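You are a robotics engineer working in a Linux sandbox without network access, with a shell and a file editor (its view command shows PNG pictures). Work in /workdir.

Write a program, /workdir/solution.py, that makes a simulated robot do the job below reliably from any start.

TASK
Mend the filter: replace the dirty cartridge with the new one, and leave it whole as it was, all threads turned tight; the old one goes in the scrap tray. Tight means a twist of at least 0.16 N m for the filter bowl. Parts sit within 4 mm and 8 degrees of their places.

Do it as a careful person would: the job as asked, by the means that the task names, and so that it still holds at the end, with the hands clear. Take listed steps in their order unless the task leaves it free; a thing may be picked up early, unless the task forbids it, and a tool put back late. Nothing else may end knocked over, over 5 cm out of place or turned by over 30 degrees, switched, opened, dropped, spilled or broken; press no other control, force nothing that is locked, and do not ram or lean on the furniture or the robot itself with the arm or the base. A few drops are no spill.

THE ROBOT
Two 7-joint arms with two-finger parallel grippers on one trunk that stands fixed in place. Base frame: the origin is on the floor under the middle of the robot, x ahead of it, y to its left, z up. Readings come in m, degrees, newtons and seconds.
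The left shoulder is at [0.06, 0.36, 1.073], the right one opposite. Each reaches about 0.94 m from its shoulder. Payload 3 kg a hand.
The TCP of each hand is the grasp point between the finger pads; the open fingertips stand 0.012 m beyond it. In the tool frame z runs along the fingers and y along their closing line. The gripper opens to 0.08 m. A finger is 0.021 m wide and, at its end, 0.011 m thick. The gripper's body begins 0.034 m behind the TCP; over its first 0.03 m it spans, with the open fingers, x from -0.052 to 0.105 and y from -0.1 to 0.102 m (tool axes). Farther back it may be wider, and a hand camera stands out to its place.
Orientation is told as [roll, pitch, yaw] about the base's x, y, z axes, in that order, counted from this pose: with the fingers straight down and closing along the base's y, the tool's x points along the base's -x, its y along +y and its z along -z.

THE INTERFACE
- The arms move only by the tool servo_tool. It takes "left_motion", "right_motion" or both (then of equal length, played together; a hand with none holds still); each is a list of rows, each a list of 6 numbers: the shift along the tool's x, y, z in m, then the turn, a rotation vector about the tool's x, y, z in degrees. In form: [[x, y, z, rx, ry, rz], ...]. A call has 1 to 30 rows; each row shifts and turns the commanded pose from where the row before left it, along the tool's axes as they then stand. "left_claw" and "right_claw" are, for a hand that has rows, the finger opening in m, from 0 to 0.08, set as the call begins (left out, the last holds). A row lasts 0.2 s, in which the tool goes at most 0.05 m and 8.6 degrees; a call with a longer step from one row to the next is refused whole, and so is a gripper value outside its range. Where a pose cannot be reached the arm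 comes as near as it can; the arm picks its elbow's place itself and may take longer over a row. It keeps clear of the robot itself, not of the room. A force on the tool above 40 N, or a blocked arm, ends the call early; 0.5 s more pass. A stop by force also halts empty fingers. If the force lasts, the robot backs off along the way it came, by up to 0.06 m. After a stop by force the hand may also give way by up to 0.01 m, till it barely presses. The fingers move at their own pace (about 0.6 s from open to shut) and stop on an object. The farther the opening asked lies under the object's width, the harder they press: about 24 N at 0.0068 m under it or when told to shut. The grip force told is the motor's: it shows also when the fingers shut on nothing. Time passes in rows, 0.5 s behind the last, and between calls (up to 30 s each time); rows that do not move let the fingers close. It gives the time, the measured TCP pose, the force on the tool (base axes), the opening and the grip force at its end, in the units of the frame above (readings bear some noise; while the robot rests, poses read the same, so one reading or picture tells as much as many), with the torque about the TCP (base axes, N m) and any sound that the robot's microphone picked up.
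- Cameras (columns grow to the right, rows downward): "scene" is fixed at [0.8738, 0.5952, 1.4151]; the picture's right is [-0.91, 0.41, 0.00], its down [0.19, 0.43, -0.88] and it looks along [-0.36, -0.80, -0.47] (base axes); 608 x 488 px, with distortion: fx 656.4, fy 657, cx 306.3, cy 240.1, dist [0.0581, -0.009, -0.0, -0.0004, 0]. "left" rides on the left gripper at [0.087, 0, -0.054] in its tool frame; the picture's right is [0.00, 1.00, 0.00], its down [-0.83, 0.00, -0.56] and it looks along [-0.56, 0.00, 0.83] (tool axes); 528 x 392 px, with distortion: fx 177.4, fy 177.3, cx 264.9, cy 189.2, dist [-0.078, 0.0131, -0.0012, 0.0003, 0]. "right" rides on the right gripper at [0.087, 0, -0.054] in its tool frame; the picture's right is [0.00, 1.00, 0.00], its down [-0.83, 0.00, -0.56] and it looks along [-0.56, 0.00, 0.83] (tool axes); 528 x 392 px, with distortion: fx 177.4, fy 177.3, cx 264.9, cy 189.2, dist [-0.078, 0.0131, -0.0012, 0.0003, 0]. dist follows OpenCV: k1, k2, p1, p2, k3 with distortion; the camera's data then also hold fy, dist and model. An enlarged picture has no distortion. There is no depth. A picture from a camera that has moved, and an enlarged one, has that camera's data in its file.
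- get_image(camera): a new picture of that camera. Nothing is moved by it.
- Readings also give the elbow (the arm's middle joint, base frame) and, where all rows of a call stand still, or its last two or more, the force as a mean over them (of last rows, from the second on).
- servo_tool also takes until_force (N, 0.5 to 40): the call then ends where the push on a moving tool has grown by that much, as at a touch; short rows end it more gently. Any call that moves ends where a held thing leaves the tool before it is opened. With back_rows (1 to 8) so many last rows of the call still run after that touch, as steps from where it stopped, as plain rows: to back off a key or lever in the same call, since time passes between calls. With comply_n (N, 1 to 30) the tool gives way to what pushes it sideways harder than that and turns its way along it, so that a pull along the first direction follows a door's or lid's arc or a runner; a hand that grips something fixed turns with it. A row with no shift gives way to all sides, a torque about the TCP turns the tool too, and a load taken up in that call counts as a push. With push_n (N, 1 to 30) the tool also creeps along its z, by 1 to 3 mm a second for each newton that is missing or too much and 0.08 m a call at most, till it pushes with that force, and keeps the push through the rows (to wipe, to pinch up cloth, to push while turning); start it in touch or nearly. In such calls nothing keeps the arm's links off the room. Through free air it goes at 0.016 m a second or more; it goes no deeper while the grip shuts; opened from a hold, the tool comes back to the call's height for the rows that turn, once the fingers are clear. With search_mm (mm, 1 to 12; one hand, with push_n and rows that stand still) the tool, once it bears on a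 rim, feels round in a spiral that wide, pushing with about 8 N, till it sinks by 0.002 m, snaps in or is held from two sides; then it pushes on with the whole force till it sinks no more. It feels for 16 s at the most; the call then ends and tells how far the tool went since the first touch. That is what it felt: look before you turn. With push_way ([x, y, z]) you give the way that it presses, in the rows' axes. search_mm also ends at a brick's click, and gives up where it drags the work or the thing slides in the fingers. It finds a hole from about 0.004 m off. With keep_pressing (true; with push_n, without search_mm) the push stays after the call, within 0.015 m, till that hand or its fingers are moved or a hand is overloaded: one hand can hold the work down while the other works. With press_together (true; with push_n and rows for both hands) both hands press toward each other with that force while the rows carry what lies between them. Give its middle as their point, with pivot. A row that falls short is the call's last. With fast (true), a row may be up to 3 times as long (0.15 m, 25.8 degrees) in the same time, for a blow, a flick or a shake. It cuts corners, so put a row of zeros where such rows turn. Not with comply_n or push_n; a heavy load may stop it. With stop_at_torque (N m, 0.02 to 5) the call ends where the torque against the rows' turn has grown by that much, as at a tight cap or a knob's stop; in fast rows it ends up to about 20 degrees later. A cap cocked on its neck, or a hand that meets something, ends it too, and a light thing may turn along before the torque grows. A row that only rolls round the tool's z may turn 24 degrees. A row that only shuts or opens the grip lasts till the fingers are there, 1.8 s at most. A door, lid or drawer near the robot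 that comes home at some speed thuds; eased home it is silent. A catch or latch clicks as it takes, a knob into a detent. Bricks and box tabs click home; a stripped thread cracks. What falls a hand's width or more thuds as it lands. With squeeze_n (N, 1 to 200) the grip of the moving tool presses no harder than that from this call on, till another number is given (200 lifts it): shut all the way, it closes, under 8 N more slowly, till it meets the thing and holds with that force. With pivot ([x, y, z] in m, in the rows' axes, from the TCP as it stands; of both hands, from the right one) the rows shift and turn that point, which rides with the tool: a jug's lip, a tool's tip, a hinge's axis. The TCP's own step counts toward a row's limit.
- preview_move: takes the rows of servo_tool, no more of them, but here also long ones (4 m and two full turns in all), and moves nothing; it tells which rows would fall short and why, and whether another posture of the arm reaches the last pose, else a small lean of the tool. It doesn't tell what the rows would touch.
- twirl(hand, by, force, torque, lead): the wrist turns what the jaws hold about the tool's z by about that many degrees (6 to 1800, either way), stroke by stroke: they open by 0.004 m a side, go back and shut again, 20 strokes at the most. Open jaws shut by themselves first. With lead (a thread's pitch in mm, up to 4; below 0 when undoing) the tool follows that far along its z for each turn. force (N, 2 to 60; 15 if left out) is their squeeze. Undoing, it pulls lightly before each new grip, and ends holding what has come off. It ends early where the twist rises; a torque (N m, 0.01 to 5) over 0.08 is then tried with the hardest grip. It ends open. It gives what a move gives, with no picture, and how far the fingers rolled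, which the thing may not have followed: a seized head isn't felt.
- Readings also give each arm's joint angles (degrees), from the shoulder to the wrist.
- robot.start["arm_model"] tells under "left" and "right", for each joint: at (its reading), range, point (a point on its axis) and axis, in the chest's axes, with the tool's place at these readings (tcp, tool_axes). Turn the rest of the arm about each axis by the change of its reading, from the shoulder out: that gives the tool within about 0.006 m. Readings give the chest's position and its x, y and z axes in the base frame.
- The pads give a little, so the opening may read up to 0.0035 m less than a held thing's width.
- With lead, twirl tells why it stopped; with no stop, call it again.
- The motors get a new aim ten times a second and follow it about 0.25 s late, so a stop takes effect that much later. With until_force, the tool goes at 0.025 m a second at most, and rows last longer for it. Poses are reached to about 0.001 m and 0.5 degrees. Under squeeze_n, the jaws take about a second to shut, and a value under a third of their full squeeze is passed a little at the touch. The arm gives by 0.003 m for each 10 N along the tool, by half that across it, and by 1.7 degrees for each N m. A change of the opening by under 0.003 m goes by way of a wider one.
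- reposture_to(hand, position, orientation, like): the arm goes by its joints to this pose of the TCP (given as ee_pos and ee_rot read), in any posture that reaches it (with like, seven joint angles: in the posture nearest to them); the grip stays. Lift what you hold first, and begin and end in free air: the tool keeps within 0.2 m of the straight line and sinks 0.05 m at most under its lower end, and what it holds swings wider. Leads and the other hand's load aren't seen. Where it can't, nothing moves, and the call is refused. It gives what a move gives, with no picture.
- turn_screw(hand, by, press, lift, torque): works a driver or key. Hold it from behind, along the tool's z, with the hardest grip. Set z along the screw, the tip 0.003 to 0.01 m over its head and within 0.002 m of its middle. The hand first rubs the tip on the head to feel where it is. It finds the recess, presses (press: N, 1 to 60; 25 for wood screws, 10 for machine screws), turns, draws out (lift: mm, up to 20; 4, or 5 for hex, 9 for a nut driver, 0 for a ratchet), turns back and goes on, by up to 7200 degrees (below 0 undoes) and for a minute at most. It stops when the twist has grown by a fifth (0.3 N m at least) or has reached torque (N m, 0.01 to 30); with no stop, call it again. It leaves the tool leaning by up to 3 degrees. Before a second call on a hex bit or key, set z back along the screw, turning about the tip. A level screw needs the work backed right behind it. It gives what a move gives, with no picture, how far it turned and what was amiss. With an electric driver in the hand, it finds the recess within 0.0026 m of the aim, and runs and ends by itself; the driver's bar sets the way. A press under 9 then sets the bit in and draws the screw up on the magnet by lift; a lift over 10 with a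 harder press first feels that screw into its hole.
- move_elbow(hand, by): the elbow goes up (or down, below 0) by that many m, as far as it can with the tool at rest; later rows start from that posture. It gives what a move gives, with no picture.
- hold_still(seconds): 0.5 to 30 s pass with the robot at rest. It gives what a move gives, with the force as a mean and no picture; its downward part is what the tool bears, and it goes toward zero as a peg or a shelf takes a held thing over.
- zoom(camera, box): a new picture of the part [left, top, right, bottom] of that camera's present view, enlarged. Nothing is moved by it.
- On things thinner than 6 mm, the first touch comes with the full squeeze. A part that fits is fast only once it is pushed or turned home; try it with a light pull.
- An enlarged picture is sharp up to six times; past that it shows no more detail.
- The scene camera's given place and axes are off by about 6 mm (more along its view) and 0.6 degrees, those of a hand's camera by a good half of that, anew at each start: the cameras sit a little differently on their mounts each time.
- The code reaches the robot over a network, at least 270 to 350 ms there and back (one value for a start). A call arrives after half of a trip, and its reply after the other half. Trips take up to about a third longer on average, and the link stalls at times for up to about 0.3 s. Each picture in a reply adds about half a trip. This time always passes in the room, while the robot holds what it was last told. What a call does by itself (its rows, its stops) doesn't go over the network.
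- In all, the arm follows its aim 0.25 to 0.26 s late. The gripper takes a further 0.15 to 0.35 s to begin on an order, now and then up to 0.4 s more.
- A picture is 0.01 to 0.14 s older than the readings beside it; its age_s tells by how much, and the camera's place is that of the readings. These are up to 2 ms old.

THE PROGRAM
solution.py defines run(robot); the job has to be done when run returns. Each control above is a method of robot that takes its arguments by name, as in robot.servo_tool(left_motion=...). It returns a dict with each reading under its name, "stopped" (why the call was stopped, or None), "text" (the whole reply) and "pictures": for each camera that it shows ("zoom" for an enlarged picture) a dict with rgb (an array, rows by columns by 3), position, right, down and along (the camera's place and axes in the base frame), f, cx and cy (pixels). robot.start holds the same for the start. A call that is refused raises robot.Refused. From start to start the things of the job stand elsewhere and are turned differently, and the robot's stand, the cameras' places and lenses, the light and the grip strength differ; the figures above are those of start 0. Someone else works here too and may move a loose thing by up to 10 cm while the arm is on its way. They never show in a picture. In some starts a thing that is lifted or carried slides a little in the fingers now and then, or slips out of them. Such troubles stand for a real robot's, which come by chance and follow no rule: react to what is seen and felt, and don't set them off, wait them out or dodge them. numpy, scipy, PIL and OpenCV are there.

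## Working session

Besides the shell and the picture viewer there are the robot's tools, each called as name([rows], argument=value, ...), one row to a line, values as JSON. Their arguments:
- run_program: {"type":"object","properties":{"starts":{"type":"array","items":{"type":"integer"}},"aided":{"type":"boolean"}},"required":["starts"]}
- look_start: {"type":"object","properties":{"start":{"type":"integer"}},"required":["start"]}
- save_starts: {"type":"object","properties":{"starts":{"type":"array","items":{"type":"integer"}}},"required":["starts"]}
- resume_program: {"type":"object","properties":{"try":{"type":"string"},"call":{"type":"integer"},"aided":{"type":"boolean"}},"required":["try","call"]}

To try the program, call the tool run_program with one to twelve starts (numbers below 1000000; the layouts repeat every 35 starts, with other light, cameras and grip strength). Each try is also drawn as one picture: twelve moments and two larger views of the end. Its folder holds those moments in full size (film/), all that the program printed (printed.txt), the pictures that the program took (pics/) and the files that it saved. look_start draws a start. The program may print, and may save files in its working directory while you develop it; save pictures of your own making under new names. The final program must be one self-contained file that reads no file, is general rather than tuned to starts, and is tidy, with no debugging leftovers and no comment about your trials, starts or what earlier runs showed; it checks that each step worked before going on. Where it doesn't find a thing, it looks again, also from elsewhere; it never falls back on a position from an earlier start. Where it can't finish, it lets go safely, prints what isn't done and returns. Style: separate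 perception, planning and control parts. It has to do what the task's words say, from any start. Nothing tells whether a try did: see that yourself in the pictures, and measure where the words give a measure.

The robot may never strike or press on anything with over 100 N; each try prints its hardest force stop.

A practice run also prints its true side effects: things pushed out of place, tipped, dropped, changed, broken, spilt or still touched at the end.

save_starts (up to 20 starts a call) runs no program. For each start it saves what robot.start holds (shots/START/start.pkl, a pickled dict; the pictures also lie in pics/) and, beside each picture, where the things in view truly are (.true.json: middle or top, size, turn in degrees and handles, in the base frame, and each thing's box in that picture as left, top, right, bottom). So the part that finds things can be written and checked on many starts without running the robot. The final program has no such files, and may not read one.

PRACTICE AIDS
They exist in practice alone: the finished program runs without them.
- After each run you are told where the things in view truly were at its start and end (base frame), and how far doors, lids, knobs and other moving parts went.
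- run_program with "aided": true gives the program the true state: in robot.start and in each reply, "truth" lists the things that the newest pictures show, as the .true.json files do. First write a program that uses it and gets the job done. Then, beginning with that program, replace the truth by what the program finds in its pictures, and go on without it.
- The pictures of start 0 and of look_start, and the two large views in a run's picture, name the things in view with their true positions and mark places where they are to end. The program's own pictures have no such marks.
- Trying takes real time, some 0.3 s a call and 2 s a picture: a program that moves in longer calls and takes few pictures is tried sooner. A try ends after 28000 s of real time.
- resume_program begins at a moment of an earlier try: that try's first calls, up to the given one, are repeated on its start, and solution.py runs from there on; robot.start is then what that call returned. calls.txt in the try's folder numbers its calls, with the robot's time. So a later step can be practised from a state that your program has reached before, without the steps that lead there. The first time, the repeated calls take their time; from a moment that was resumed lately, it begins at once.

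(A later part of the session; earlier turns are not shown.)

```bash
cd /workdir && cat src/b_see.py
```

```text
# ======================================================================================
# Perception
# ======================================================================================

# An edge of a round part at which `colour` ends. A rim lies at one height along the axis, between
# a flat face (1 or -1: the way it looks along the axis) and a wall (1: outer wall, -1: bore).
# An edge with face 0 is the side line of a wall and runs over several heights. Where the face and
# the wall both show, a rim is a crease, at which only the "shade" changes, either way.
Edge = namedtuple("Edge", "colour radius height face wall bore_depth face_hidden", defaults=(1, 0.0, False))

# A round part. `bands` are the heights of its rings of `colour`, and `least_support` is the share
# of its outline that a picture must bear out for the part to count as seen.
Shape = namedtuple("Shape", "radius length colour bands edges clear least_support")

CARTRIDGE = Shape(
    radius=0.01545, length=0.044, colour="blue", bands=(-0.020, 0.020), clear=False, least_support=0.62,
    edges=[edge for end in (1, -1) for edge in (
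        Edge("blue", 0.01545, 0.022 * end, end),
        Edge("blue", 0.01545, 0.0175 * end, -end, face_hidden=True),
        Edge("blue", 0.0081, 0.022 * end, end, wall=-1, bore_depth=0.004),
        Edge("shade", 0.01545, 0.022 * end, end),
        Edge("shade", 0.0081, 0.022 * end, end, wall=-1))])
BOWL = Shape(
    radius=0.026, length=0.060, colour="dark", bands=(-0.024,), clear=True, least_support=0.5,
    edges=[Edge("dark", 0.026, -0.030, -1),
           Edge("dark", 0.026, -0.0174, 1),
           Edge("dark", 0.0221, -0.030, -1, wall=-1, bore_depth=0.0126),
           Edge("dark", 0.0221, -0.0174, 1, wall=-1, bore_depth=0.0126),
           Edge("tint", 0.0242, 0.027, 1),
           Edge("tint", 0.0245, np.linspace(-0.010, 0.024, 8), 0)])
FILLED_BOWL = BOWL._replace(least_support=0.48, edges=[edge for edge in BOWL.edges if edge.wall > 0])
CLOSED_FILTER = BOWL._replace(clear=False, least_support=0.62,
                              edges=FILLED_BOWL.edges + [edge for edge in CARTRIDGE.edges if edge.colour == "blue"])

SEAT_HEIGHT = 0.060    # middle of the seated cartridge, and of the tight bowl, over the table
PEG_HEIGHT = 0.054     # top of the peg that the cartridge slips over
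TRAY_HEIGHT = 0.022
TRAY_FLOOR = 0.004
TRAY_RED = 0.55        # log of red over green
PLAIN_SUPPORT = 0.76   # a part that is borne out this well needs no further look
EDGE_CONTRAST = {"blue": 0.35, "dark": 0.45, "tint": 0.08, "shade": 0.25}
EDGE_WEIGHT = {"blue": 1.0, "dark": 1.0, "tint": 0.3, "shade": 0.7}

Tray = namedtuple("Tray", "centre axes half whole")


@dataclass(frozen=True)
class Pose:
    """Middle and axis of a round part, and the share of its outline that a picture bore out."""
    centre: np.ndarray
    axis: np.ndarray
    support: float = 0.0

    @property
    def tilt(self):
        return length(swing(self.axis, UP))

    def extent(self, shape):
        """Half the size of the part along the base's axes."""
        return shape.length / 2 * abs(self.axis) + shape.radius * np.sqrt(np.maximum(1 - self.axis ** 2, 0))


def best_of(*poses):
    return max(filter(None, poses), key=lambda pose: pose.support, default=None)


def is_plain(pose):
    return bool(pose) and pose.support >= PLAIN_SUPPORT


def mirrored(shape, pose):
    """The pose with the first band in the same place and the rest of the part on its other side."""
    return Pose(pose.centre + 2 * shape.bands[0] * pose.axis, -pose.axis)


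class Lens:
    """Where points appear in a camera's picture."""

    def __init__(self, picture, eye, axes):
        self.eye, self.axes = eye, axes
        self.focal = np.array([picture["f"], picture.get("fy", picture["f"])])
        self.middle = np.array([picture["cx"], picture["cy"]])
        self.dist = np.asarray(picture.get("dist", np.zeros(5)), float)
        self.size = np.array(picture["rgb"].shape[1::-1])

    def pixels(self, points):
        local = (points - self.eye) @ self.axes.T
        depth = np.maximum(local[..., 2], 1e-4)
        x, y = local[..., 0] / depth, local[..., 1] / depth
        k1, k2, p1, p2, k3 = self.dist
        r2 = np.minimum(x * x + y * y, 4.0)
        gain = 1 + r2 * (k1 + r2 * (k2 + r2 * k3))
        bent = np.stack([x * gain + 2 * p1 * x * y + p2 * (r2 + 2 * x * x),
                         y * gain + 2 * p2 * x * y + p1 * (r2 + 2 * y * y)], axis=-1)
        return bent * self.focal + self.middle

    def pixel_size(self, point):
        return length(point - self.eye) / self.focal[0]


def picture_axes(picture):
    return np.array([picture[key] for key in ("right", "down", "along")], float)


class View(Lens):
    """A picture. Its colours are log ratios, so the steps between them don't depend on the light."""

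    def __init__(self, picture, eye):
        super().__init__(picture, eye, picture_axes(picture))
        smooth = cv2.GaussianBlur(np.asarray(picture["rgb"], np.float32), (0, 0), 0.7)
        self.layers = cv2.split(smooth)
        red, green, blue = cv2.split(np.log(smooth + 12))
        self.colours = {"blue": blue - (red + green) / 2, "red": red - (green + blue) / 2,
                        "tint": green - red, "dark": -(red + green + blue) / 3}

    def sample(self, image, points):
        """The values of an image where the points appear; NaN outside it."""
        pixels = self.pixels(points)
        return ndimage.map_coordinates(image, [pixels[..., 1], pixels[..., 0]], order=1, cval=np.nan)

    def step(self, image, points, normals, gap):
        return self.sample(image, points - gap * normals) - self.sample(image, points + gap * normals)

    def colour_drop(self, colour, points, normals, gap):
        """How much a colour falls across edge points; 1 is a plain edge."""
        if colour == "shade":
            drop = np.hypot(*(self.step(self.colours[name], points, normals, gap) for name in ("blue", "dark")))
        else:
            drop = self.step(self.colours[colour], points, normals, gap)
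        return drop / EDGE_CONTRAST[colour]


def outline(shape, eye, centres, axes, spokes):
    """For each edge of a shape in many poses: colour, points, outward normals and which points show."""
    centre, axis = centres[:, None], axes[:, None]
    toward = eye - centre - dot(eye - centre, axis)[..., None] * axis
    front = unit(toward)
    flank = np.cross(axis, front)
    for edge in shape.edges:
        if edge.face:
            angle, height = (np.arange(spokes)[None] + 0.5) * 2 * np.pi / spokes, edge.height
        else:
            grazing = np.arccos(edge.radius / np.maximum(length(toward), edge.radius))
            angle, height = grazing * np.repeat([1, -1], len(edge.height)), np.tile(edge.height, 2)[:, None]
        radial = np.cos(angle)[..., None] * front + np.sin(angle)[..., None] * flank
        points = centre + height * axis + edge.radius * radial
        ray = unit(eye - points)
        rise = dot(ray, axis)
        wall_shows, face_shows = edge.wall * dot(ray, radial) > 0, edge.face * rise > 0
        if not edge.face:
            shows = np.ones_like(wall_shows)
        elif edge.colour == "shade":
            shows = wall_shows & face_shows
        elif edge.wall < 0:
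            run = (ray - rise[..., None] * axis) / np.where(abs(rise) < 1e-3, 1e-3, rise)[..., None]
            far_end = edge.radius * radial - edge.face * edge.bore_depth * run
            shows = (length(far_end) < edge.radius - 0.001) & (face_shows | shape.clear)
        else:
            shows = (wall_shows & ~face_shows) if edge.face_hidden else (wall_shows != face_shows)
        normals = unit(np.cross(np.cross(axis, radial) if edge.face else axis, ray))
        normals *= np.sign(dot(normals, edge.wall * radial + edge.face * axis))[..., None]
        yield edge.colour, points, normals, shows


def band_cover(view, shape, centres, axis):
    """How well narrow patches of the shape's colour cover its bands, for many places."""
    span = int(np.clip(0.025 / view.pixel_size(centres.mean(axis=0)), 5, 201)) | 1
    patches = cv2.morphologyEx(view.colours[shape.colour], cv2.MORPH_TOPHAT, np.ones((span, span), np.uint8))
    patches = np.minimum(patches, 1.5 * EDGE_CONTRAST[shape.colour])
    ring = heading(np.arange(0, 360, 45))[:, :2] @ np.linalg.svd(axis[None])[2][1:] * (shape.radius - 0.002)
    return sum(np.nan_to_num(view.sample(patches, centres + height * axis + spoke))
               for height in shape.bands for spoke in ring)


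def best_guesses(view, shape, stances, count, spacing):
    """The distinct poses whose outlines match a picture best. A stance is an axis with many places."""
    centres, axes = [], []
    for axis, places in stances:
        places = places.reshape(-1, 3)
        likely = np.argsort(-band_cover(view, shape, places, axis))[:max(400, len(places) // 50)]
        centres.append(places[likely])
        axes.append(np.tile(axis, (len(likely), 1)))
    centres, axes = np.vstack(centres), np.vstack(axes)
    matched, shown = 0, 0
    for colour, points, normals, shows in outline(shape, view.eye, centres, axes, 16):
        drop = np.nan_to_num(view.colour_drop(colour, points, normals, 0.002))
        matched += np.sum(np.clip(drop, -1, 1) * shows, axis=1)
        shown += np.sum(shows, axis=1)
    score, guesses = matched / shown, []
    while len(guesses) < count and score.max() > 0.25:
        best = score.argmax()
        guesses.append(Pose(centres[best], axes[best], score[best]))
        aside = length(np.cross(centres - centres[best], unit(centres[best] - view.eye)))
        score[(aside < spacing) & (dot(axes, axes[best]) > 0.7)] = 0
    return guesses


def nearest_edges(view, colour, points, normals, window, gap):
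    """How far along its normal each outline point is from a fitting edge, and how plain that edge is."""
    shifts = np.linspace(-window, window, 41)
    normals = normals[:, None]
    probes = points[:, None] + shifts[:, None] * normals
    drop = view.colour_drop(colour, probes, normals, 2 * gap)
    change = np.nan_to_num(sum(view.step(layer, probes, normals, gap) ** 2 for layer in view.layers))
    peaks = np.clip(np.nan_to_num(drop), 0, 1) * (change >= ndimage.maximum_filter1d(change, 9, axis=1))
    best = np.argmax(np.minimum(peaks, 0.6) * (1 - 0.6 * abs(shifts / window)), axis=1)
    strength = peaks[np.arange(len(best)), best]
    return shifts[best], np.where(strength > 0.3, strength, 0)


def fit_pose(view, shape, guess, first_window):
    """Moves a guessed pose until its outline lies on the picture's edges, looking ever less far for them."""
    pixel = view.pixel_size(guess.centre)
    gap, noise = max(0.0003, pixel), max(0.0003, 0.7 * pixel)
    tilt_axes = np.linalg.svd(guess.axis[None])[2][1:]
    prior = np.array([0.03] * 3 + [np.radians(5)] * 2) ** -2.0
    state, pose = np.zeros(5), guess
    for window in np.geomspace(first_window, 2.5 * noise, 6):
        rows, misses, strengths, weights = [], [], [], []
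        for colour, points, normals, shows in outline(shape, view.eye, pose.centre[None], pose.axis[None], 48):
            points, normals = points[shows], normals[shows]
            miss, strength = nearest_edges(view, colour, points, normals, window, gap)
            rows.append(np.hstack([normals, np.cross(points - pose.centre, normals) @ tilt_axes.T]))
            misses.append(miss)
            strengths.append(strength)
            weights.append(np.full(len(miss), EDGE_WEIGHT[colour]))
        rows, misses, strengths, weights = map(np.concatenate, (rows, misses, strengths, weights))
        step = np.zeros(5)
        for scale in np.maximum(window / np.arange(1, 5), noise):
            trust = weights * strengths / (1 + ((misses - rows @ step) / scale) ** 2) ** 2 / (3 * noise) ** 2
            step = np.linalg.solve(rows.T * trust @ rows + np.diag(prior), rows.T * trust @ misses - prior * state)
        state += step
        pose = Pose(guess.centre + state[:3], turn(np.degrees(state[3:] @ tilt_axes)) @ guess.axis,
                    np.average((strengths > 0) & (abs(misses - rows @ step) < 2 * noise), weights=weights))
    return pose


def match_near(view, shape, expected, reach):
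    """The part's pose within a box about the expected one, or None."""
    column, box = lattice(expected.centre, reach * UP, 0.001), lattice(expected.centre, reach, 0.002)
    first, second = 8 * np.linalg.svd(expected.axis[None])[2][1:]
    tilted = [(turn(tilt) @ expected.axis, box) for tilt in (first, -first, second, -second)]
    fits = [fit_pose(view, shape, guess, window)
            for stances, count, window in (([(expected.axis, column)], 2, 0.0015),
                                           ([(expected.axis, box)], 3, 0.002), (tilted, 3, 0.004))
            for guess in best_guesses(view, shape, stances, count, 0.0015)]
    best = max(fits, key=lambda pose: pose.support - 0.01 * length(swing(pose.axis, expected.axis)), default=None)
    if best is None or best.support < shape.least_support:
        return None
    return replace(best, axis=-best.axis) if shape is CARTRIDGE and best.axis[2] < 0 else best


def resting_stances(shape, foot):
    """Yields sets of ways in which a part may rest near the filter's foot: standing, fallen, propped up."""
    table, on_filter = lattice(foot, (0.32, 0.32, 0), 0.003), lattice(foot + 0.04 * UP, (0.045, 0.045, 0.012), 0.003)
    propped = [lattice(foot + 0.01 * UP, (0.28, 0.28, 0), 0.004), on_filter[::2, ::2, ::2] + 0.01 * UP]
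    most = 90 if shape is CARTRIDGE else 180
    for tilts, step, floors in (((0,), 360, [table, on_filter]), ((90, 180), 15, [table, on_filter]),
                                ((22, 45, 68, 90, 112, 135, 158), 30, propped)):
        axes = [turn(tilt * level) @ UP for tilt in tilts if tilt <= most
                for level in heading(np.arange(0, 1 if tilt == 180 else 180 if tilt == most else 360, step))]
        yield [(axis, floor + Pose(foot, axis).extent(shape)[2] * UP) for axis in axes for floor in floors]


def pleats_are_brown(view, pose):
    """Whether a cartridge is the dirty one; None where its pleats don't show."""
    toward = unit(view.eye - pose.centre)
    end = pose.axis if toward @ pose.axis > 0 else -pose.axis
    if toward @ end > 0.96:
        return None
    front = unit(toward - (toward @ end) * end)
    spokes = heading(np.linspace(-45, 45, 9))[:, None, :2] @ np.array([front, np.cross(end, front)])
    pleats = pose.centre + 0.0145 * spokes + np.linspace(-0.012, 0.008, 6)[:, None] * end
    red, dark = view.colours["red"], view.colours["dark"]
    neutral = np.median(red[dark <= np.percentile(dark, 15)])
    return bool(np.median(np.nan_to_num(view.sample(red, pleats))) - min(neutral, 0.2) > 0.24)


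def find_tray(view, foot):
    """The largest red rectangle on the table, or None."""
    cells = lattice(foot + TRAY_HEIGHT * UP, (0.4, 0.4, 0), 0.002)[:, :, 0]
    red = -view.sample(view.colours["tint"], cells)
    labels, count = ndimage.label(np.nan_to_num(red) > TRAY_RED)
    if not count:
        return None
    blob = labels == np.bincount(labels.ravel())[1:].argmax() + 1
    middle, size, angle = cv2.minAreaRect(np.float32(cells[blob][:, :2] * 1000))
    half = np.array(size) / 2000
    if half.min() < 0.02:
        return None
    cut = np.isnan(red[ndimage.binary_dilation(blob, iterations=2)]).any()
    return Tray(at_height(np.array(middle) / 1000, foot[2] + TRAY_FLOOR), heading(np.array([angle, angle + 90])),
                half, whole=not cut and half.min() > 0.035)


class TableMap:
    """Which parts of the table about the filter have been seen bare."""
    CELL = 0.004

    def __init__(self, foot):
        self.foot = foot
        self.cells = lattice(foot, (0.32, 0.32, 0), self.CELL)[:, :, 0]
        self.seen = np.zeros(self.cells.shape[:2], bool)
        self.bare = self.seen.copy()
        self.hose_votes = np.zeros(180)

    def add(self, view, rows):
        """Takes in the first so many rows of a picture."""
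        blue, red, dark = (view.sample(view.colours[name][:rows], self.cells) for name in ("blue", "red", "dark"))
        seen = np.isfinite(dark)
        near = seen & (apart(self.cells, self.foot) < 0.15)
        if near.any():
            blue, red, dark = (np.nan_to_num(layer - np.median(layer[near])) for layer in (blue, red, dark))
            smooth = np.hypot(*np.gradient(dark)) < 0.08
            self.bare |= seen & smooth & (abs(blue) < 0.08) & (abs(red) < 0.08) & (dark < 0.4)
            self.seen |= seen
        hoses = self.foot + 0.016 * UP + np.outer((-0.052, -0.046, 0.046, 0.052), heading(np.arange(180))).reshape(4, -1, 3)
        self.hose_votes += np.nan_to_num(view.sample(view.colours["blue"][:rows], hoses)).sum(axis=0)

    def hose_bearing(self):
        """The way in which the filter's two blue hoses stand out from its block."""
        return float(ndimage.uniform_filter1d(self.hose_votes, 9, mode="wrap").argmax())

    def room(self):
        """For each cell of the bare stretch about the filter, the distance to that stretch's edge."""
        room = ndimage.distance_transform_edt(np.pad(self.bare, 1))[1:-1, 1:-1] * self.CELL
        stretches = ndimage.label(room > 0.012)[0]
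        return room * np.isin(stretches, stretches[(apart(self.cells, self.foot) < 0.12) & (stretches > 0)])

    def clutter(self):
        return self.cells[::2, ::2][(self.seen & ~self.bare)[::2, ::2]]


def camera_shift(sightings):
    """The hand camera's error of place (tool axes) and the true place of a thing that it saw from
    several sides, with the worst miss. A sighting is the tool's axes and where the thing appeared."""
    rows = np.vstack([np.hstack([-axes, np.eye(3)]) for axes, _ in sightings] + [0.05 * np.eye(3, 6)])
    seen = np.concatenate([place for _, place in sightings] + [np.zeros(3)])
    answer = np.linalg.lstsq(rows, seen, rcond=None)[0]
    return answer[:3], answer[3:], abs(rows @ answer - seen)[:-3].max()


class Camera:
    """A camera of the robot; that of a hand rides on its arm."""

    def __init__(self, robot, name, arm=None):
        self.robot, self.name, self.arm = robot, name, arm
        self.shift, self.latest = np.zeros(3), None
        self.picture = robot.get_image(camera=name)["pictures"][name]
        origin, axes = self._carrier()
        self.mount = (self.picture["position"] - origin) @ axes, picture_axes(self.picture) @ axes

    def _carrier(self):
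        return (self.arm.position, self.arm.axes) if self.arm else (np.zeros(3), np.eye(3))

    def _view(self, reply, key):
        self.latest = View(reply["pictures"][key], self.lens().eye)
        return self.latest

    def lens(self):
        origin, axes = self._carrier()
        return Lens(self.picture, origin + axes @ (self.mount[0] + self.shift), self.mount[1] @ axes.T)

    def clear_rows(self):
        """How many rows of the picture are clear of the fingers."""
        lens = self.lens()
        if not self.arm:
            return int(lens.size[1])
        return int(lens.pixels(self.arm.position + self.arm.axes @ [0.016, 0, 0.016])[1])

    def whole(self):
        return self._view(self.robot.get_image(camera=self.name), self.name)

    def zoom(self, low, high):
        return self._view(self.robot.zoom(camera=self.name, box=[int(v) for v in (*low, *high)]), "zoom")

    def sweep(self):
        """Pictures that are sharp enough to search, and together cover what the camera sees."""
        if not self.arm:
            yield self.whole()
            return
        width, rows = self.lens().size[0], self.clear_rows()
        for left in (0.03, 0.40):
            yield self.zoom((left * width, 0), ((left + 0.57) * width, rows))

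    def confirm(self, shape, expected, reach):
        """The part's pose in an enlarged picture if it is within reach of the expected one, else None."""
        lens, reach = self.lens(), np.broadcast_to(reach, 3)
        corners = lens.pixels(expected.centre + CORNERS * (expected.extent(shape) + reach))
        low, high = np.maximum(corners.min(axis=0), 0), np.minimum(corners.max(axis=0), lens.size)
        return match_near(self.zoom(low, high), shape, expected, reach) if np.all(high - low > 12) else None

    def guesses(self, shape, stance_sets):
        """Yields rough poses that are worth a closer look, trying the sets of stances in turn."""
        views = list(self.sweep())
        for stances in stance_sets:
            found = [guess for view in views for guess in best_guesses(view, shape, stances, 4, shape.radius)]
            yield from sorted(found, key=lambda pose: -pose.support)[:5]
```

run_program(starts=[5,17,28], aided=true)

```text
start 5: the program ran to its end; ended at 670 s after 238 calls; force stops 0; side effects: vf clean on the floor; picture: runs/016_start5/film.png
truly, at the start (base frame, m): cartridge middle [0.727, -0.17, 0.872], turned -34.0 degrees; filter bowl middle [0.79, -0.115, 0.91], turned -90.0 degrees; dirty cartridge middle [0.79, -0.115, 0.91], turned -90.0 degrees; scrap top [0.63, -0.129, 0.854], turned -97.0 degrees; blue t-shirt middle [0.682, 0.169, 0.876]; scrap tray middle [0.63, -0.129, 0.861], turned -97.0 degrees
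truly, at the end (base frame, m): cartridge middle [0.997, -0.482, 0.015], turned 40.0 degrees; filter bowl middle [0.896, -0.226, 0.876], turned -148.0 degrees; dirty cartridge middle [0.629, -0.13, 0.876], turned -135.0 degrees; scrap top [0.63, -0.129, 0.854], turned -97.0 degrees; scrap tray middle [0.63, -0.129, 0.861], turned -97.0 degrees; blue t-shirt middle [0.682, 0.169, 0.876]
Setback: dropped on purpose.
Stopped: the new cartridge can't be found.
Not done: new cartridge into the filter; bowl on and tight.

start 17: the program ran to its end; ended at 517 s after 247 calls; force stops 0; side effects: none; picture: runs/016_start17/film.png
truly, at the start (base frame, m): cartridge middle [0.537, 0.019, 0.872], turned 42.0 degrees; filter bowl middle [0.64, -0.115, 0.91], turned -90.0 degrees; dirty cartridge middle [0.64, -0.115, 0.91], turned -90.0 degrees; scrap top [0.505, -0.13, 0.854], turned -138.0 degrees; blue t-shirt middle [0.532, 0.169, 0.876]; scrap tray middle [0.505, -0.13, 0.861], turned -138.0 degrees; cup pallet middle [0.75, 0.345, 0.875], turned -90.0 degrees
truly, at the end (base frame, m): cartridge middle [0.64, -0.115, 0.91], turned 41.0 degrees; filter bowl middle [0.64, -0.115, 0.91], turned 40.0 degrees; dirty cartridge middle [0.501, -0.133, 0.876], turned -90.0 degrees; scrap top [0.505, -0.13, 0.854], turned -138.0 degrees; scrap tray middle [0.505, -0.13, 0.861], turned -138.0 degrees; blue t-shirt middle [0.532, 0.169, 0.875]
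Setback: dropped on purpose.
The filter is mended.

start 28: the program ran to its end; ended at 748 s after 346 calls; force stops 1, the hardest at 40 N; side effects: none; picture: runs/016_start28/film.png
truly, at the start (base frame, m): cartridge middle [0.712, 0.019, 0.872], turned 13.0 degrees; filter bowl middle [0.69, 0.085, 0.91], turned -90.0 degrees; dirty cartridge middle [0.69, 0.085, 0.91], turned -90.0 degrees; scrap top [0.521, 0.046, 0.854], turned -77.0 degrees; blue t-shirt middle [0.583, 0.369, 0.876]; scrap tray middle [0.521, 0.046, 0.861], turned -77.0 degrees
truly, at the end (base frame, m): cartridge middle [0.69, 0.085, 0.91], turned 108.0 degrees; filter bowl middle [0.69, 0.085, 0.91], turned -54.0 degrees; dirty cartridge middle [0.518, 0.043, 0.876], turned -138.0 degrees; scrap top [0.521, 0.046, 0.854], turned -77.0 degrees; scrap tray middle [0.521, 0.046, 0.861], turned -77.0 degrees; blue t-shirt middle [0.583, 0.369, 0.876]
Setback: dropped on purpose.
Setback: the part slipped out of the fingers.
Setback: stopped in row 10 (left hand): the force on the tool passed its limit at 40 N (the readings are from after the stop); the commanded pose is now the measured one.
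The filter is mended.
```

```bash
cd /workdir; cat runs/016_start5/log.txt | cut -c1-260 | sed -n '1,200p' | grep -v "settle\|camera_shift" | tail -70
```

```text
[158 376]    match_near View BOWL P([ 790.  -116.5  991.9] tilt 16.7 hd 135 s 0.83) [0.014 0.014 0.014] -> None filter[ 896 -226  876]t92y-148 dirty [ 629 -130  876]t0y-135 cartri[ 997 -482   15]t90y40 
[159 376]    match_near View CART P([ 791.1 -114.6  909.8] tilt 0.7 hd 24 s 0.99) [0.014 0.014 0.014] -> None filter[ 896 -226  876]t92y-148 dirty [ 629 -130  876]t0y-135 cartri[ 997 -482   15]t90y40 
[162 376]    match_near View BOWL P([ 658.  -105.7  879.6] tilt 0.0 hd 0 s 0.39) [0.006 0.006 0.006] -> None filter[ 896 -226  876]t92y-148 dirty [ 629 -130  876]t0y-135 cartri[ 997 -482   15]t90y40 
[163 376]    match_near View BOWL P([ 658.  -105.7  879.6] tilt 0.0 hd 0 s 0.37) [0.006 0.006 0.006] -> None filter[ 896 -226  876]t92y-148 dirty [ 629 -130  876]t0y-135 cartri[ 997 -482   15]t90y40 
[164 376]    match_near View BOWL P([700.   86.3 879.6] tilt 0.0 hd 0 s 0.36) [0.006 0.006 0.006] -> None filter[ 896 -226  876]t92y-148 dirty [ 629 -130  876]t0y-135 cartri[ 997 -482   15]t90y40 
[165 376]    match_near View BOWL P([757.   95.3 879.6] tilt 0.0 hd 0 s 0.31) [0.006 0.006 0.006] -> None filter[ 896 -226  876]t92y-148 dirty [ 629 -130  876]t0y-135 cartri[ 997 -482   15]t90y40 
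[166 376]    match_near View BOWL P([ 652.  -138.7  879.6] tilt 0.0 hd 0 s 0.28) [0.006 0.006 0.006] -> None filter[ 896 -226  876]t92y-148 dirty [ 629 -130  876]t0y-135 cartri[ 997 -482   15]t90y40 
[167 376]    match_near View BOWL P([ 652.  -147.7  875.6] tilt 90.0 hd -105 s 0.57) [0.006 0.006 0.006] -> None filter[ 896 -226  876]t92y-148 dirty [ 629 -130  876]t0y-135 cartri[ 997 -482   15]t90y40 
[168 376]    match_near View BOWL P([ 655.  -105.7  875.6] tilt 90.0 hd -90 s 0.55) [0.006 0.006 0.006] -> None filter[ 896 -226  876]t92y-148 dirty [ 629 -130  876]t0y-135 cartri[ 997 -482   15]t90y40 
[169 376]    match_near View BOWL P([ 655.  -105.7  875.6] tilt 90.0 hd -90 s 0.55) [0.006 0.006 0.006] -> None filter[ 896 -226  876]t92y-148 dirty [ 629 -130  876]t0y-135 cartri[ 997 -482   15]t90y40 
[170 376]    match_near View BOWL P([ 628.  -141.7  875.6] tilt 90.0 hd 75 s 0.54) [0.006 0.006 0.006] -> None filter[ 896 -226  876]t92y-148 dirty [ 629 -130  876]t0y-135 cartri[ 997 -482   15]t90y40 
[171 376]    match_near View BOWL P([ 658.  -111.7  875.6] tilt 90.0 hd 90 s 0.54) [0.006 0.006 0.006] -> None filter[ 896 -226  876]t92y-148 dirty [ 629 -130  876]t0y-135 cartri[ 997 -482   15]t90y40 
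[172 376]    match_near View BOWL P([ 654.  -150.7  899.2] tilt 135.0 hd 180 s 0.67) [0.006 0.006 0.006] -> None filter[ 896 -226  876]t92y-148 dirty [ 629 -130  876]t0y-135 cartri[ 997 -482   15]t90y40 
[173 376]    match_near View BOWL P([ 654.  -146.7  899.2] tilt 135.0 hd 180 s 0.55) [0.006 0.006 0.006] -> None filter[ 896 -226  876]t92y-148 dirty [ 629 -130  876]t0y-135 cartri[ 997 -482   15]t90y40 
[174 376]    match_near View BOWL P([ 666.  -106.7  899.2] tilt 135.0 hd -0 s 0.55) [0.006 0.006 0.006] -> P([ 669.9 -110.8  902.5] tilt 132.3 hd -9 s 0.69) filter[ 896 -226  876]t92y-148 dirty [ 629 -130  876]t0y-135 cartri[ 997 -482   15]t90y40 
[175 376]    match_near View BOWL P([ 634.8 -105.1  934.8] tilt 47.7 hd 171 s 0.00) [0.004 0.004 0.004] -> P([ 635.3 -105.5  934.6] tilt 47.4 hd 171 s 0.66) filter[ 896 -226  876]t92y-148 dirty [ 629 -130  876]t0y-135 cartri[ 997 -482   15]t90y40 
[176 376]    match_near View BOWL P([ 678.  -110.7  899.2] tilt 135.0 hd 180 s 0.53) [0.006 0.006 0.006] -> None filter[ 896 -226  876]t92y-148 dirty [ 629 -130  876]t0y-135 cartri[ 997 -482   15]t90y40 
[177 376]    match_near View BOWL P([ 674.  -110.7  894.9] tilt 68.0 hd 180 s 0.51) [0.006 0.006 0.006] -> P([ 673.7 -110.4  887.3] tilt 55.1 hd 173 s 0.52) filter[ 896 -226  876]t92y-148 dirty [ 629 -130  876]t0y-135 cartri[ 997 -482   15]t90y40 
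[177 376]    search bowl -> P([ 669.9 -110.8  902.5] tilt 132.3 hd -9 s 0.69)  
[180 376]    match_near View CART P([ 661.  -129.7  871.6] tilt 0.0 hd 0 s 0.43) [0.006 0.006 0.006] -> None filter[ 896 -226  876]t92y-148 dirty [ 629 -130  876]t0y-135 cartri[ 997 -482   15]t90y40 
[181 376]    match_near View CART P([ 661.  -129.7  871.6] tilt 0.0 hd 0 s 0.40) [0.006 0.006 0.006] -> None filter[ 896 -226  876]t92y-148 dirty [ 629 -130  876]t0y-135 cartri[ 997 -482   15]t90y40 
[182 376]    match_near View CART P([ 580.  -126.7  865. ] tilt 90.0 hd -0 s 0.69) [0.006 0.006 0.006] -> None filter[ 896 -226  876]t92y-148 dirty [ 629 -130  876]t0y-135 cartri[ 997 -482   15]t90y40 
[183 376]    match_near View CART P([ 580.  -126.7  865. ] tilt 90.0 hd -0 s 0.68) [0.006 0.006 0.006] -> None filter[ 896 -226  876]t92y-148 dirty [ 629 -130  876]t0y-135 cartri[ 997 -482   15]t90y40 
[184 376]    match_near View CART P([757.   92.3 865. ] tilt 90.0 hd 15 s 0.66) [0.006 0.006 0.006] -> None filter[ 896 -226  876]t92y-148 dirty [ 629 -130  876]t0y-135 cartri[ 997 -482   15]t90y40 
[185 376]    match_near View CART P([ 586.  -108.7  865. ] tilt 90.0 hd -45 s 0.59) [0.006 0.006 0.006] -> None filter[ 896 -226  876]t92y-148 dirty [ 629 -130  876]t0y-135 cartri[ 997 -482   15]t90y40 
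[186 376]    match_near View CART P([ 586.  -111.7  865. ] tilt 90.0 hd -45 s 0.59) [0.006 0.006 0.006] -> None filter[ 896 -226  876]t92y-148 dirty [ 629 -130  876]t0y-135 cartri[ 997 -482   15]t90y40 
[186 376]    search new cartridge -> None  
[189 475]    match_near View BOWL P([ 790.  -116.5  991.9] tilt 16.7 hd 135 s 0.83) [0.014 0.014 0.014] -> None filter[ 896 -226  876]t92y-148 dirty [ 629 -130  876]t0y-135 cartri[ 997 -482   15]t90y40 
[190 475]    match_near View CART P([ 791.1 -114.6  909.8] tilt 0.7 hd 24 s 0.99) [0.014 0.014 0.014] -> None filter[ 896 -226  876]t92y-148 dirty [ 629 -130  876]t0y-135 cartri[ 997 -482   15]t90y40 
[193 475]    match_near View BOWL P([ 616.  -141.7  875.6] tilt 90.0 hd 75 s 0.45) [0.006 0.006 0.006] -> None filter[ 896 -226  876]t92y-148 dirty [ 629 -130  876]t0y-135 cartri[ 997 -482   15]t90y40 
[194 475]    match_near View BOWL P([ 652.  -105.7  875.6] tilt 90.0 hd 75 s 0.44) [0.006 0.006 0.006] -> None filter[ 896 -226  876]t92y-148 dirty [ 629 -130  876]t0y-135 cartri[ 997 -482   15]t90y40 
[195 475]    match_near View BOWL P([ 895.  -225.7  875.6] tilt 90.0 hd 120 s 0.43) [0.006 0.006 0.006] -> P([ 894.8 -225.3  875.1] tilt 92.0 hd 123 s 0.91) filter[ 896 -226  876]t92y-148 dirty [ 629 -130  876]t0y-135 cartri[ 997 -482   15]t90y40 
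[196 475]    match_near View BOWL P([ 920.7 -265.7  876.8] tilt 88.0 hd -57 s 0.00) [0.004 0.004 0.004] -> P([ 920.9 -265.3  876.3] tilt 88.1 hd -57 s 0.77) filter[ 896 -226  876]t92y-148 dirty [ 629 -130  876]t0y-135 cartri[ 997 -482   15]t90y40 
[196 475]    search bowl -> P([ 894.8 -225.3  875.1] tilt 92.0 hd 123 s 0.91)  
[199 475]    match_near View CART P([769.  -63.7 871.6] tilt 0.0 hd 0 s 0.35) [0.006 0.006 0.006] -> None filter[ 896 -226  876]t92y-148 dirty [ 629 -130  876]t0y-135 cartri[ 997 -482   15]t90y40 
[200 475]    match_near View CART P([769.  -63.7 871.6] tilt 0.0 hd 0 s 0.35) [0.006 0.006 0.006] -> None filter[ 896 -226  876]t92y-148 dirty [ 629 -130  876]t0y-135 cartri[ 997 -482   15]t90y40 
[201 475]    match_near View CART P([ 589.  -138.7  865. ] tilt 90.0 hd -0 s 0.60) [0.006 0.006 0.006] -> None filter[ 896 -226  876]t92y-148 dirty [ 629 -130  876]t0y-135 cartri[ 997 -482   15]t90y40 
[202 475]    match_near View CART P([808.  -57.7 865. ] tilt 90.0 hd 15 s 0.57) [0.006 0.006 0.006] -> None filter[ 896 -226  876]t92y-148 dirty [ 629 -130  876]t0y-135 cartri[ 997 -482   15]t90y40 
[203 475]    match_near View CART P([808.  -57.7 865. ] tilt 90.0 hd 15 s 0.57) [0.006 0.006 0.006] -> None filter[ 896 -226  876]t92y-148 dirty [ 629 -130  876]t0y-135 cartri[ 997 -482   15]t90y40 
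[204 475]    match_near View CART P([754.   81.3 882.2] tilt 68.0 hd -0 s 0.64) [0.006 0.006 0.006] -> None filter[ 896 -226  876]t92y-148 dirty [ 629 -130  876]t0y-135 cartri[ 997 -482   15]t90y40 
[204 475]    search new cartridge -> None  
[207 536]    match_near View CART P([ 791.1 -114.6  909.8] tilt 0.7 hd 24 s 0.99) [0.014 0.014 0.014] -> None filter[ 896 -226  876]t92y-148 dirty [ 629 -130  876]t0y-135 cartri[ 997 -482   15]t90y40 
[210 536]    match_near View CART P([ 796.  -168.7  871.6] tilt 0.0 hd 0 s 0.39) [0.006 0.006 0.006] -> None filter[ 896 -226  876]t92y-148 dirty [ 629 -130  876]t0y-135 cartri[ 997 -482   15]t90y40 
[211 536]    match_near View CART P([ 796.  -168.7  871.6] tilt 0.0 hd 0 s 0.38) [0.006 0.006 0.006] -> None filter[ 896 -226  876]t92y-148 dirty [ 629 -130  876]t0y-135 cartri[ 997 -482   15]t90y40 
[212 536]    match_near View CART P([ 811.  -174.7  865. ] tilt 90.0 hd -15 s 0.64) [0.006 0.006 0.006] -> None filter[ 896 -226  876]t92y-148 dirty [ 629 -130  876]t0y-135 cartri[ 997 -482   15]t90y40 
[213 536]    match_near View CART P([ 811.  -174.7  865. ] tilt 90.0 hd -15 s 0.63) [0.006 0.006 0.006] -> None filter[ 896 -226  876]t92y-148 dirty [ 629 -130  876]t0y-135 cartri[ 997 -482   15]t90y40 
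[214 536]    match_near View CART P([ 610.  -114.7  865. ] tilt 90.0 hd -75 s 0.58) [0.006 0.006 0.006] -> None filter[ 896 -226  876]t92y-148 dirty [ 629 -130  876]t0y-135 cartri[ 997 -482   15]t90y40 
[215 536]    match_near View CART P([ 589.  -207.7  865. ] tilt 90.0 hd 75 s 0.57) [0.006 0.006 0.006] -> None filter[ 896 -226  876]t92y-148 dirty [ 629 -130  876]t0y-135 cartri[ 997 -482   15]t90y40 
[216 536]    match_near View CART P([ 610.  -156.7  865. ] tilt 90.0 hd 60 s 0.55) [0.006 0.006 0.006] -> None filter[ 896 -226  876]t92y-148 dirty [ 629 -130  876]t0y-135 cartri[ 997 -482   15]t90y40 
[217 536]    match_near View CART P([ 766.  -166.7  882.2] tilt 68.0 hd -0 s 0.60) [0.006 0.006 0.006] -> None filter[ 896 -226  876]t92y-148 dirty [ 629 -130  876]t0y-135 cartri[ 997 -482   15]t90y40 
[217 536]    search new cartridge -> None  
[220 586]    match_near View CART P([ 791.1 -114.6  909.8] tilt 0.7 hd 24 s 0.99) [0.014 0.014 0.014] -> None filter[ 896 -226  876]t92y-148 dirty [ 629 -130  876]t0y-135 cartri[ 997 -482   15]t90y40 
[223 586]    match_near View CART P([ 646.  -150.7  871.6] tilt 0.0 hd 0 s 0.49) [0.006 0.006 0.006] -> None filter[ 896 -226  876]t92y-148 dirty [ 629 -130  876]t0y-135 cartri[ 997 -482   15]t90y40 
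[224 586]    match_near View CART P([619.  197.3 871.6] tilt 0.0 hd 0 s 0.39) [0.006 0.006 0.006] -> None filter[ 896 -226  876]t92y-148 dirty [ 629 -130  876]t0y-135 cartri[ 997 -482   15]t90y40 
[225 586]    match_near View CART P([ 664.  -159.7  865. ] tilt 90.0 hd -30 s 0.64) [0.006 0.006 0.006] -> None filter[ 896 -226  876]t92y-148 dirty [ 629 -130  876]t0y-135 cartri[ 997 -482   15]t90y40 
[226 586]    match_near View CART P([ 643.  -156.7  865. ] tilt 90.0 hd 75 s 0.62) [0.006 0.006 0.006] -> None filter[ 896 -226  876]t92y-148 dirty [ 629 -130  876]t0y-135 cartri[ 997 -482   15]t90y40 
[227 586]    match_near View CART P([ 670.  -141.7  865. ] tilt 90.0 hd 15 s 0.58) [0.006 0.006 0.006] -> None filter[ 896 -226  876]t92y-148 dirty [ 629 -130  876]t0y-135 cartri[ 997 -482   15]t90y40 
[228 586]    match_near View CART P([751.   89.3 865. ] tilt 90.0 hd -90 s 0.51) [0.006 0.006 0.006] -> None filter[ 896 -226  876]t92y-148 dirty [ 629 -130  876]t0y-135 cartri[ 997 -482   15]t90y40 
[229 586]    match_near View CART P([614.  117.3 882.2] tilt 68.0 hd 60 s 0.58) [0.006 0.006 0.006] -> None filter[ 896 -226  876]t92y-148 dirty [ 629 -130  876]t0y-135 cartri[ 997 -482   15]t90y40 
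[229 586]    search new cartridge -> None  
[232 630]    match_near View CART P([ 791.1 -114.6  909.8] tilt 0.7 hd 24 s 0.99) [0.014 0.014 0.014] -> None filter[ 896 -226  876]t92y-148 dirty [ 629 -130  876]t0y-135 cartri[ 997 -482   15]t90y40 
[235 630]    match_near View CART P([643.  161.3 871.6] tilt 0.0 hd 0 s 0.39) [0.006 0.006 0.006] -> None filter[ 896 -226  876]t92y-148 dirty [ 629 -130  876]t0y-135 cartri[ 997 -482   15]t90y40 
[236 630]    match_near View CART P([ 646.  -108.7  865. ] tilt 90.0 hd -75 s 0.63) [0.006 0.006 0.006] -> None filter[ 896 -226  876]t92y-148 dirty [ 629 -130  876]t0y-135 cartri[ 997 -482   15]t90y40 
[237 630]    match_near View CART P([ 670.  -111.7  865. ] tilt 90.0 hd 15 s 0.61) [0.006 0.006 0.006] -> None filter[ 896 -226  876]t92y-148 dirty [ 629 -130  876]t0y-135 cartri[ 997 -482   15]t90y40 
[237 630]    search new cartridge -> None  
[237 630] PRINT Stopped: the new cartridge can't be found.
[237 630] >> make_safe  filter[ 896 -226  876]t92y-148 dirty [ 629 -130  876]t0y-135 cartri[ 997 -482   15]t90y40
[238 670] PRINT Not done: new cartridge into the filter; bowl on and tight.
[238 670] END filter[ 896 -226  876]t92y-148 dirty [ 629 -130  876]t0y-135 cartri[ 997 -482   15]t90y40
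[238 670] hose 90.0
```

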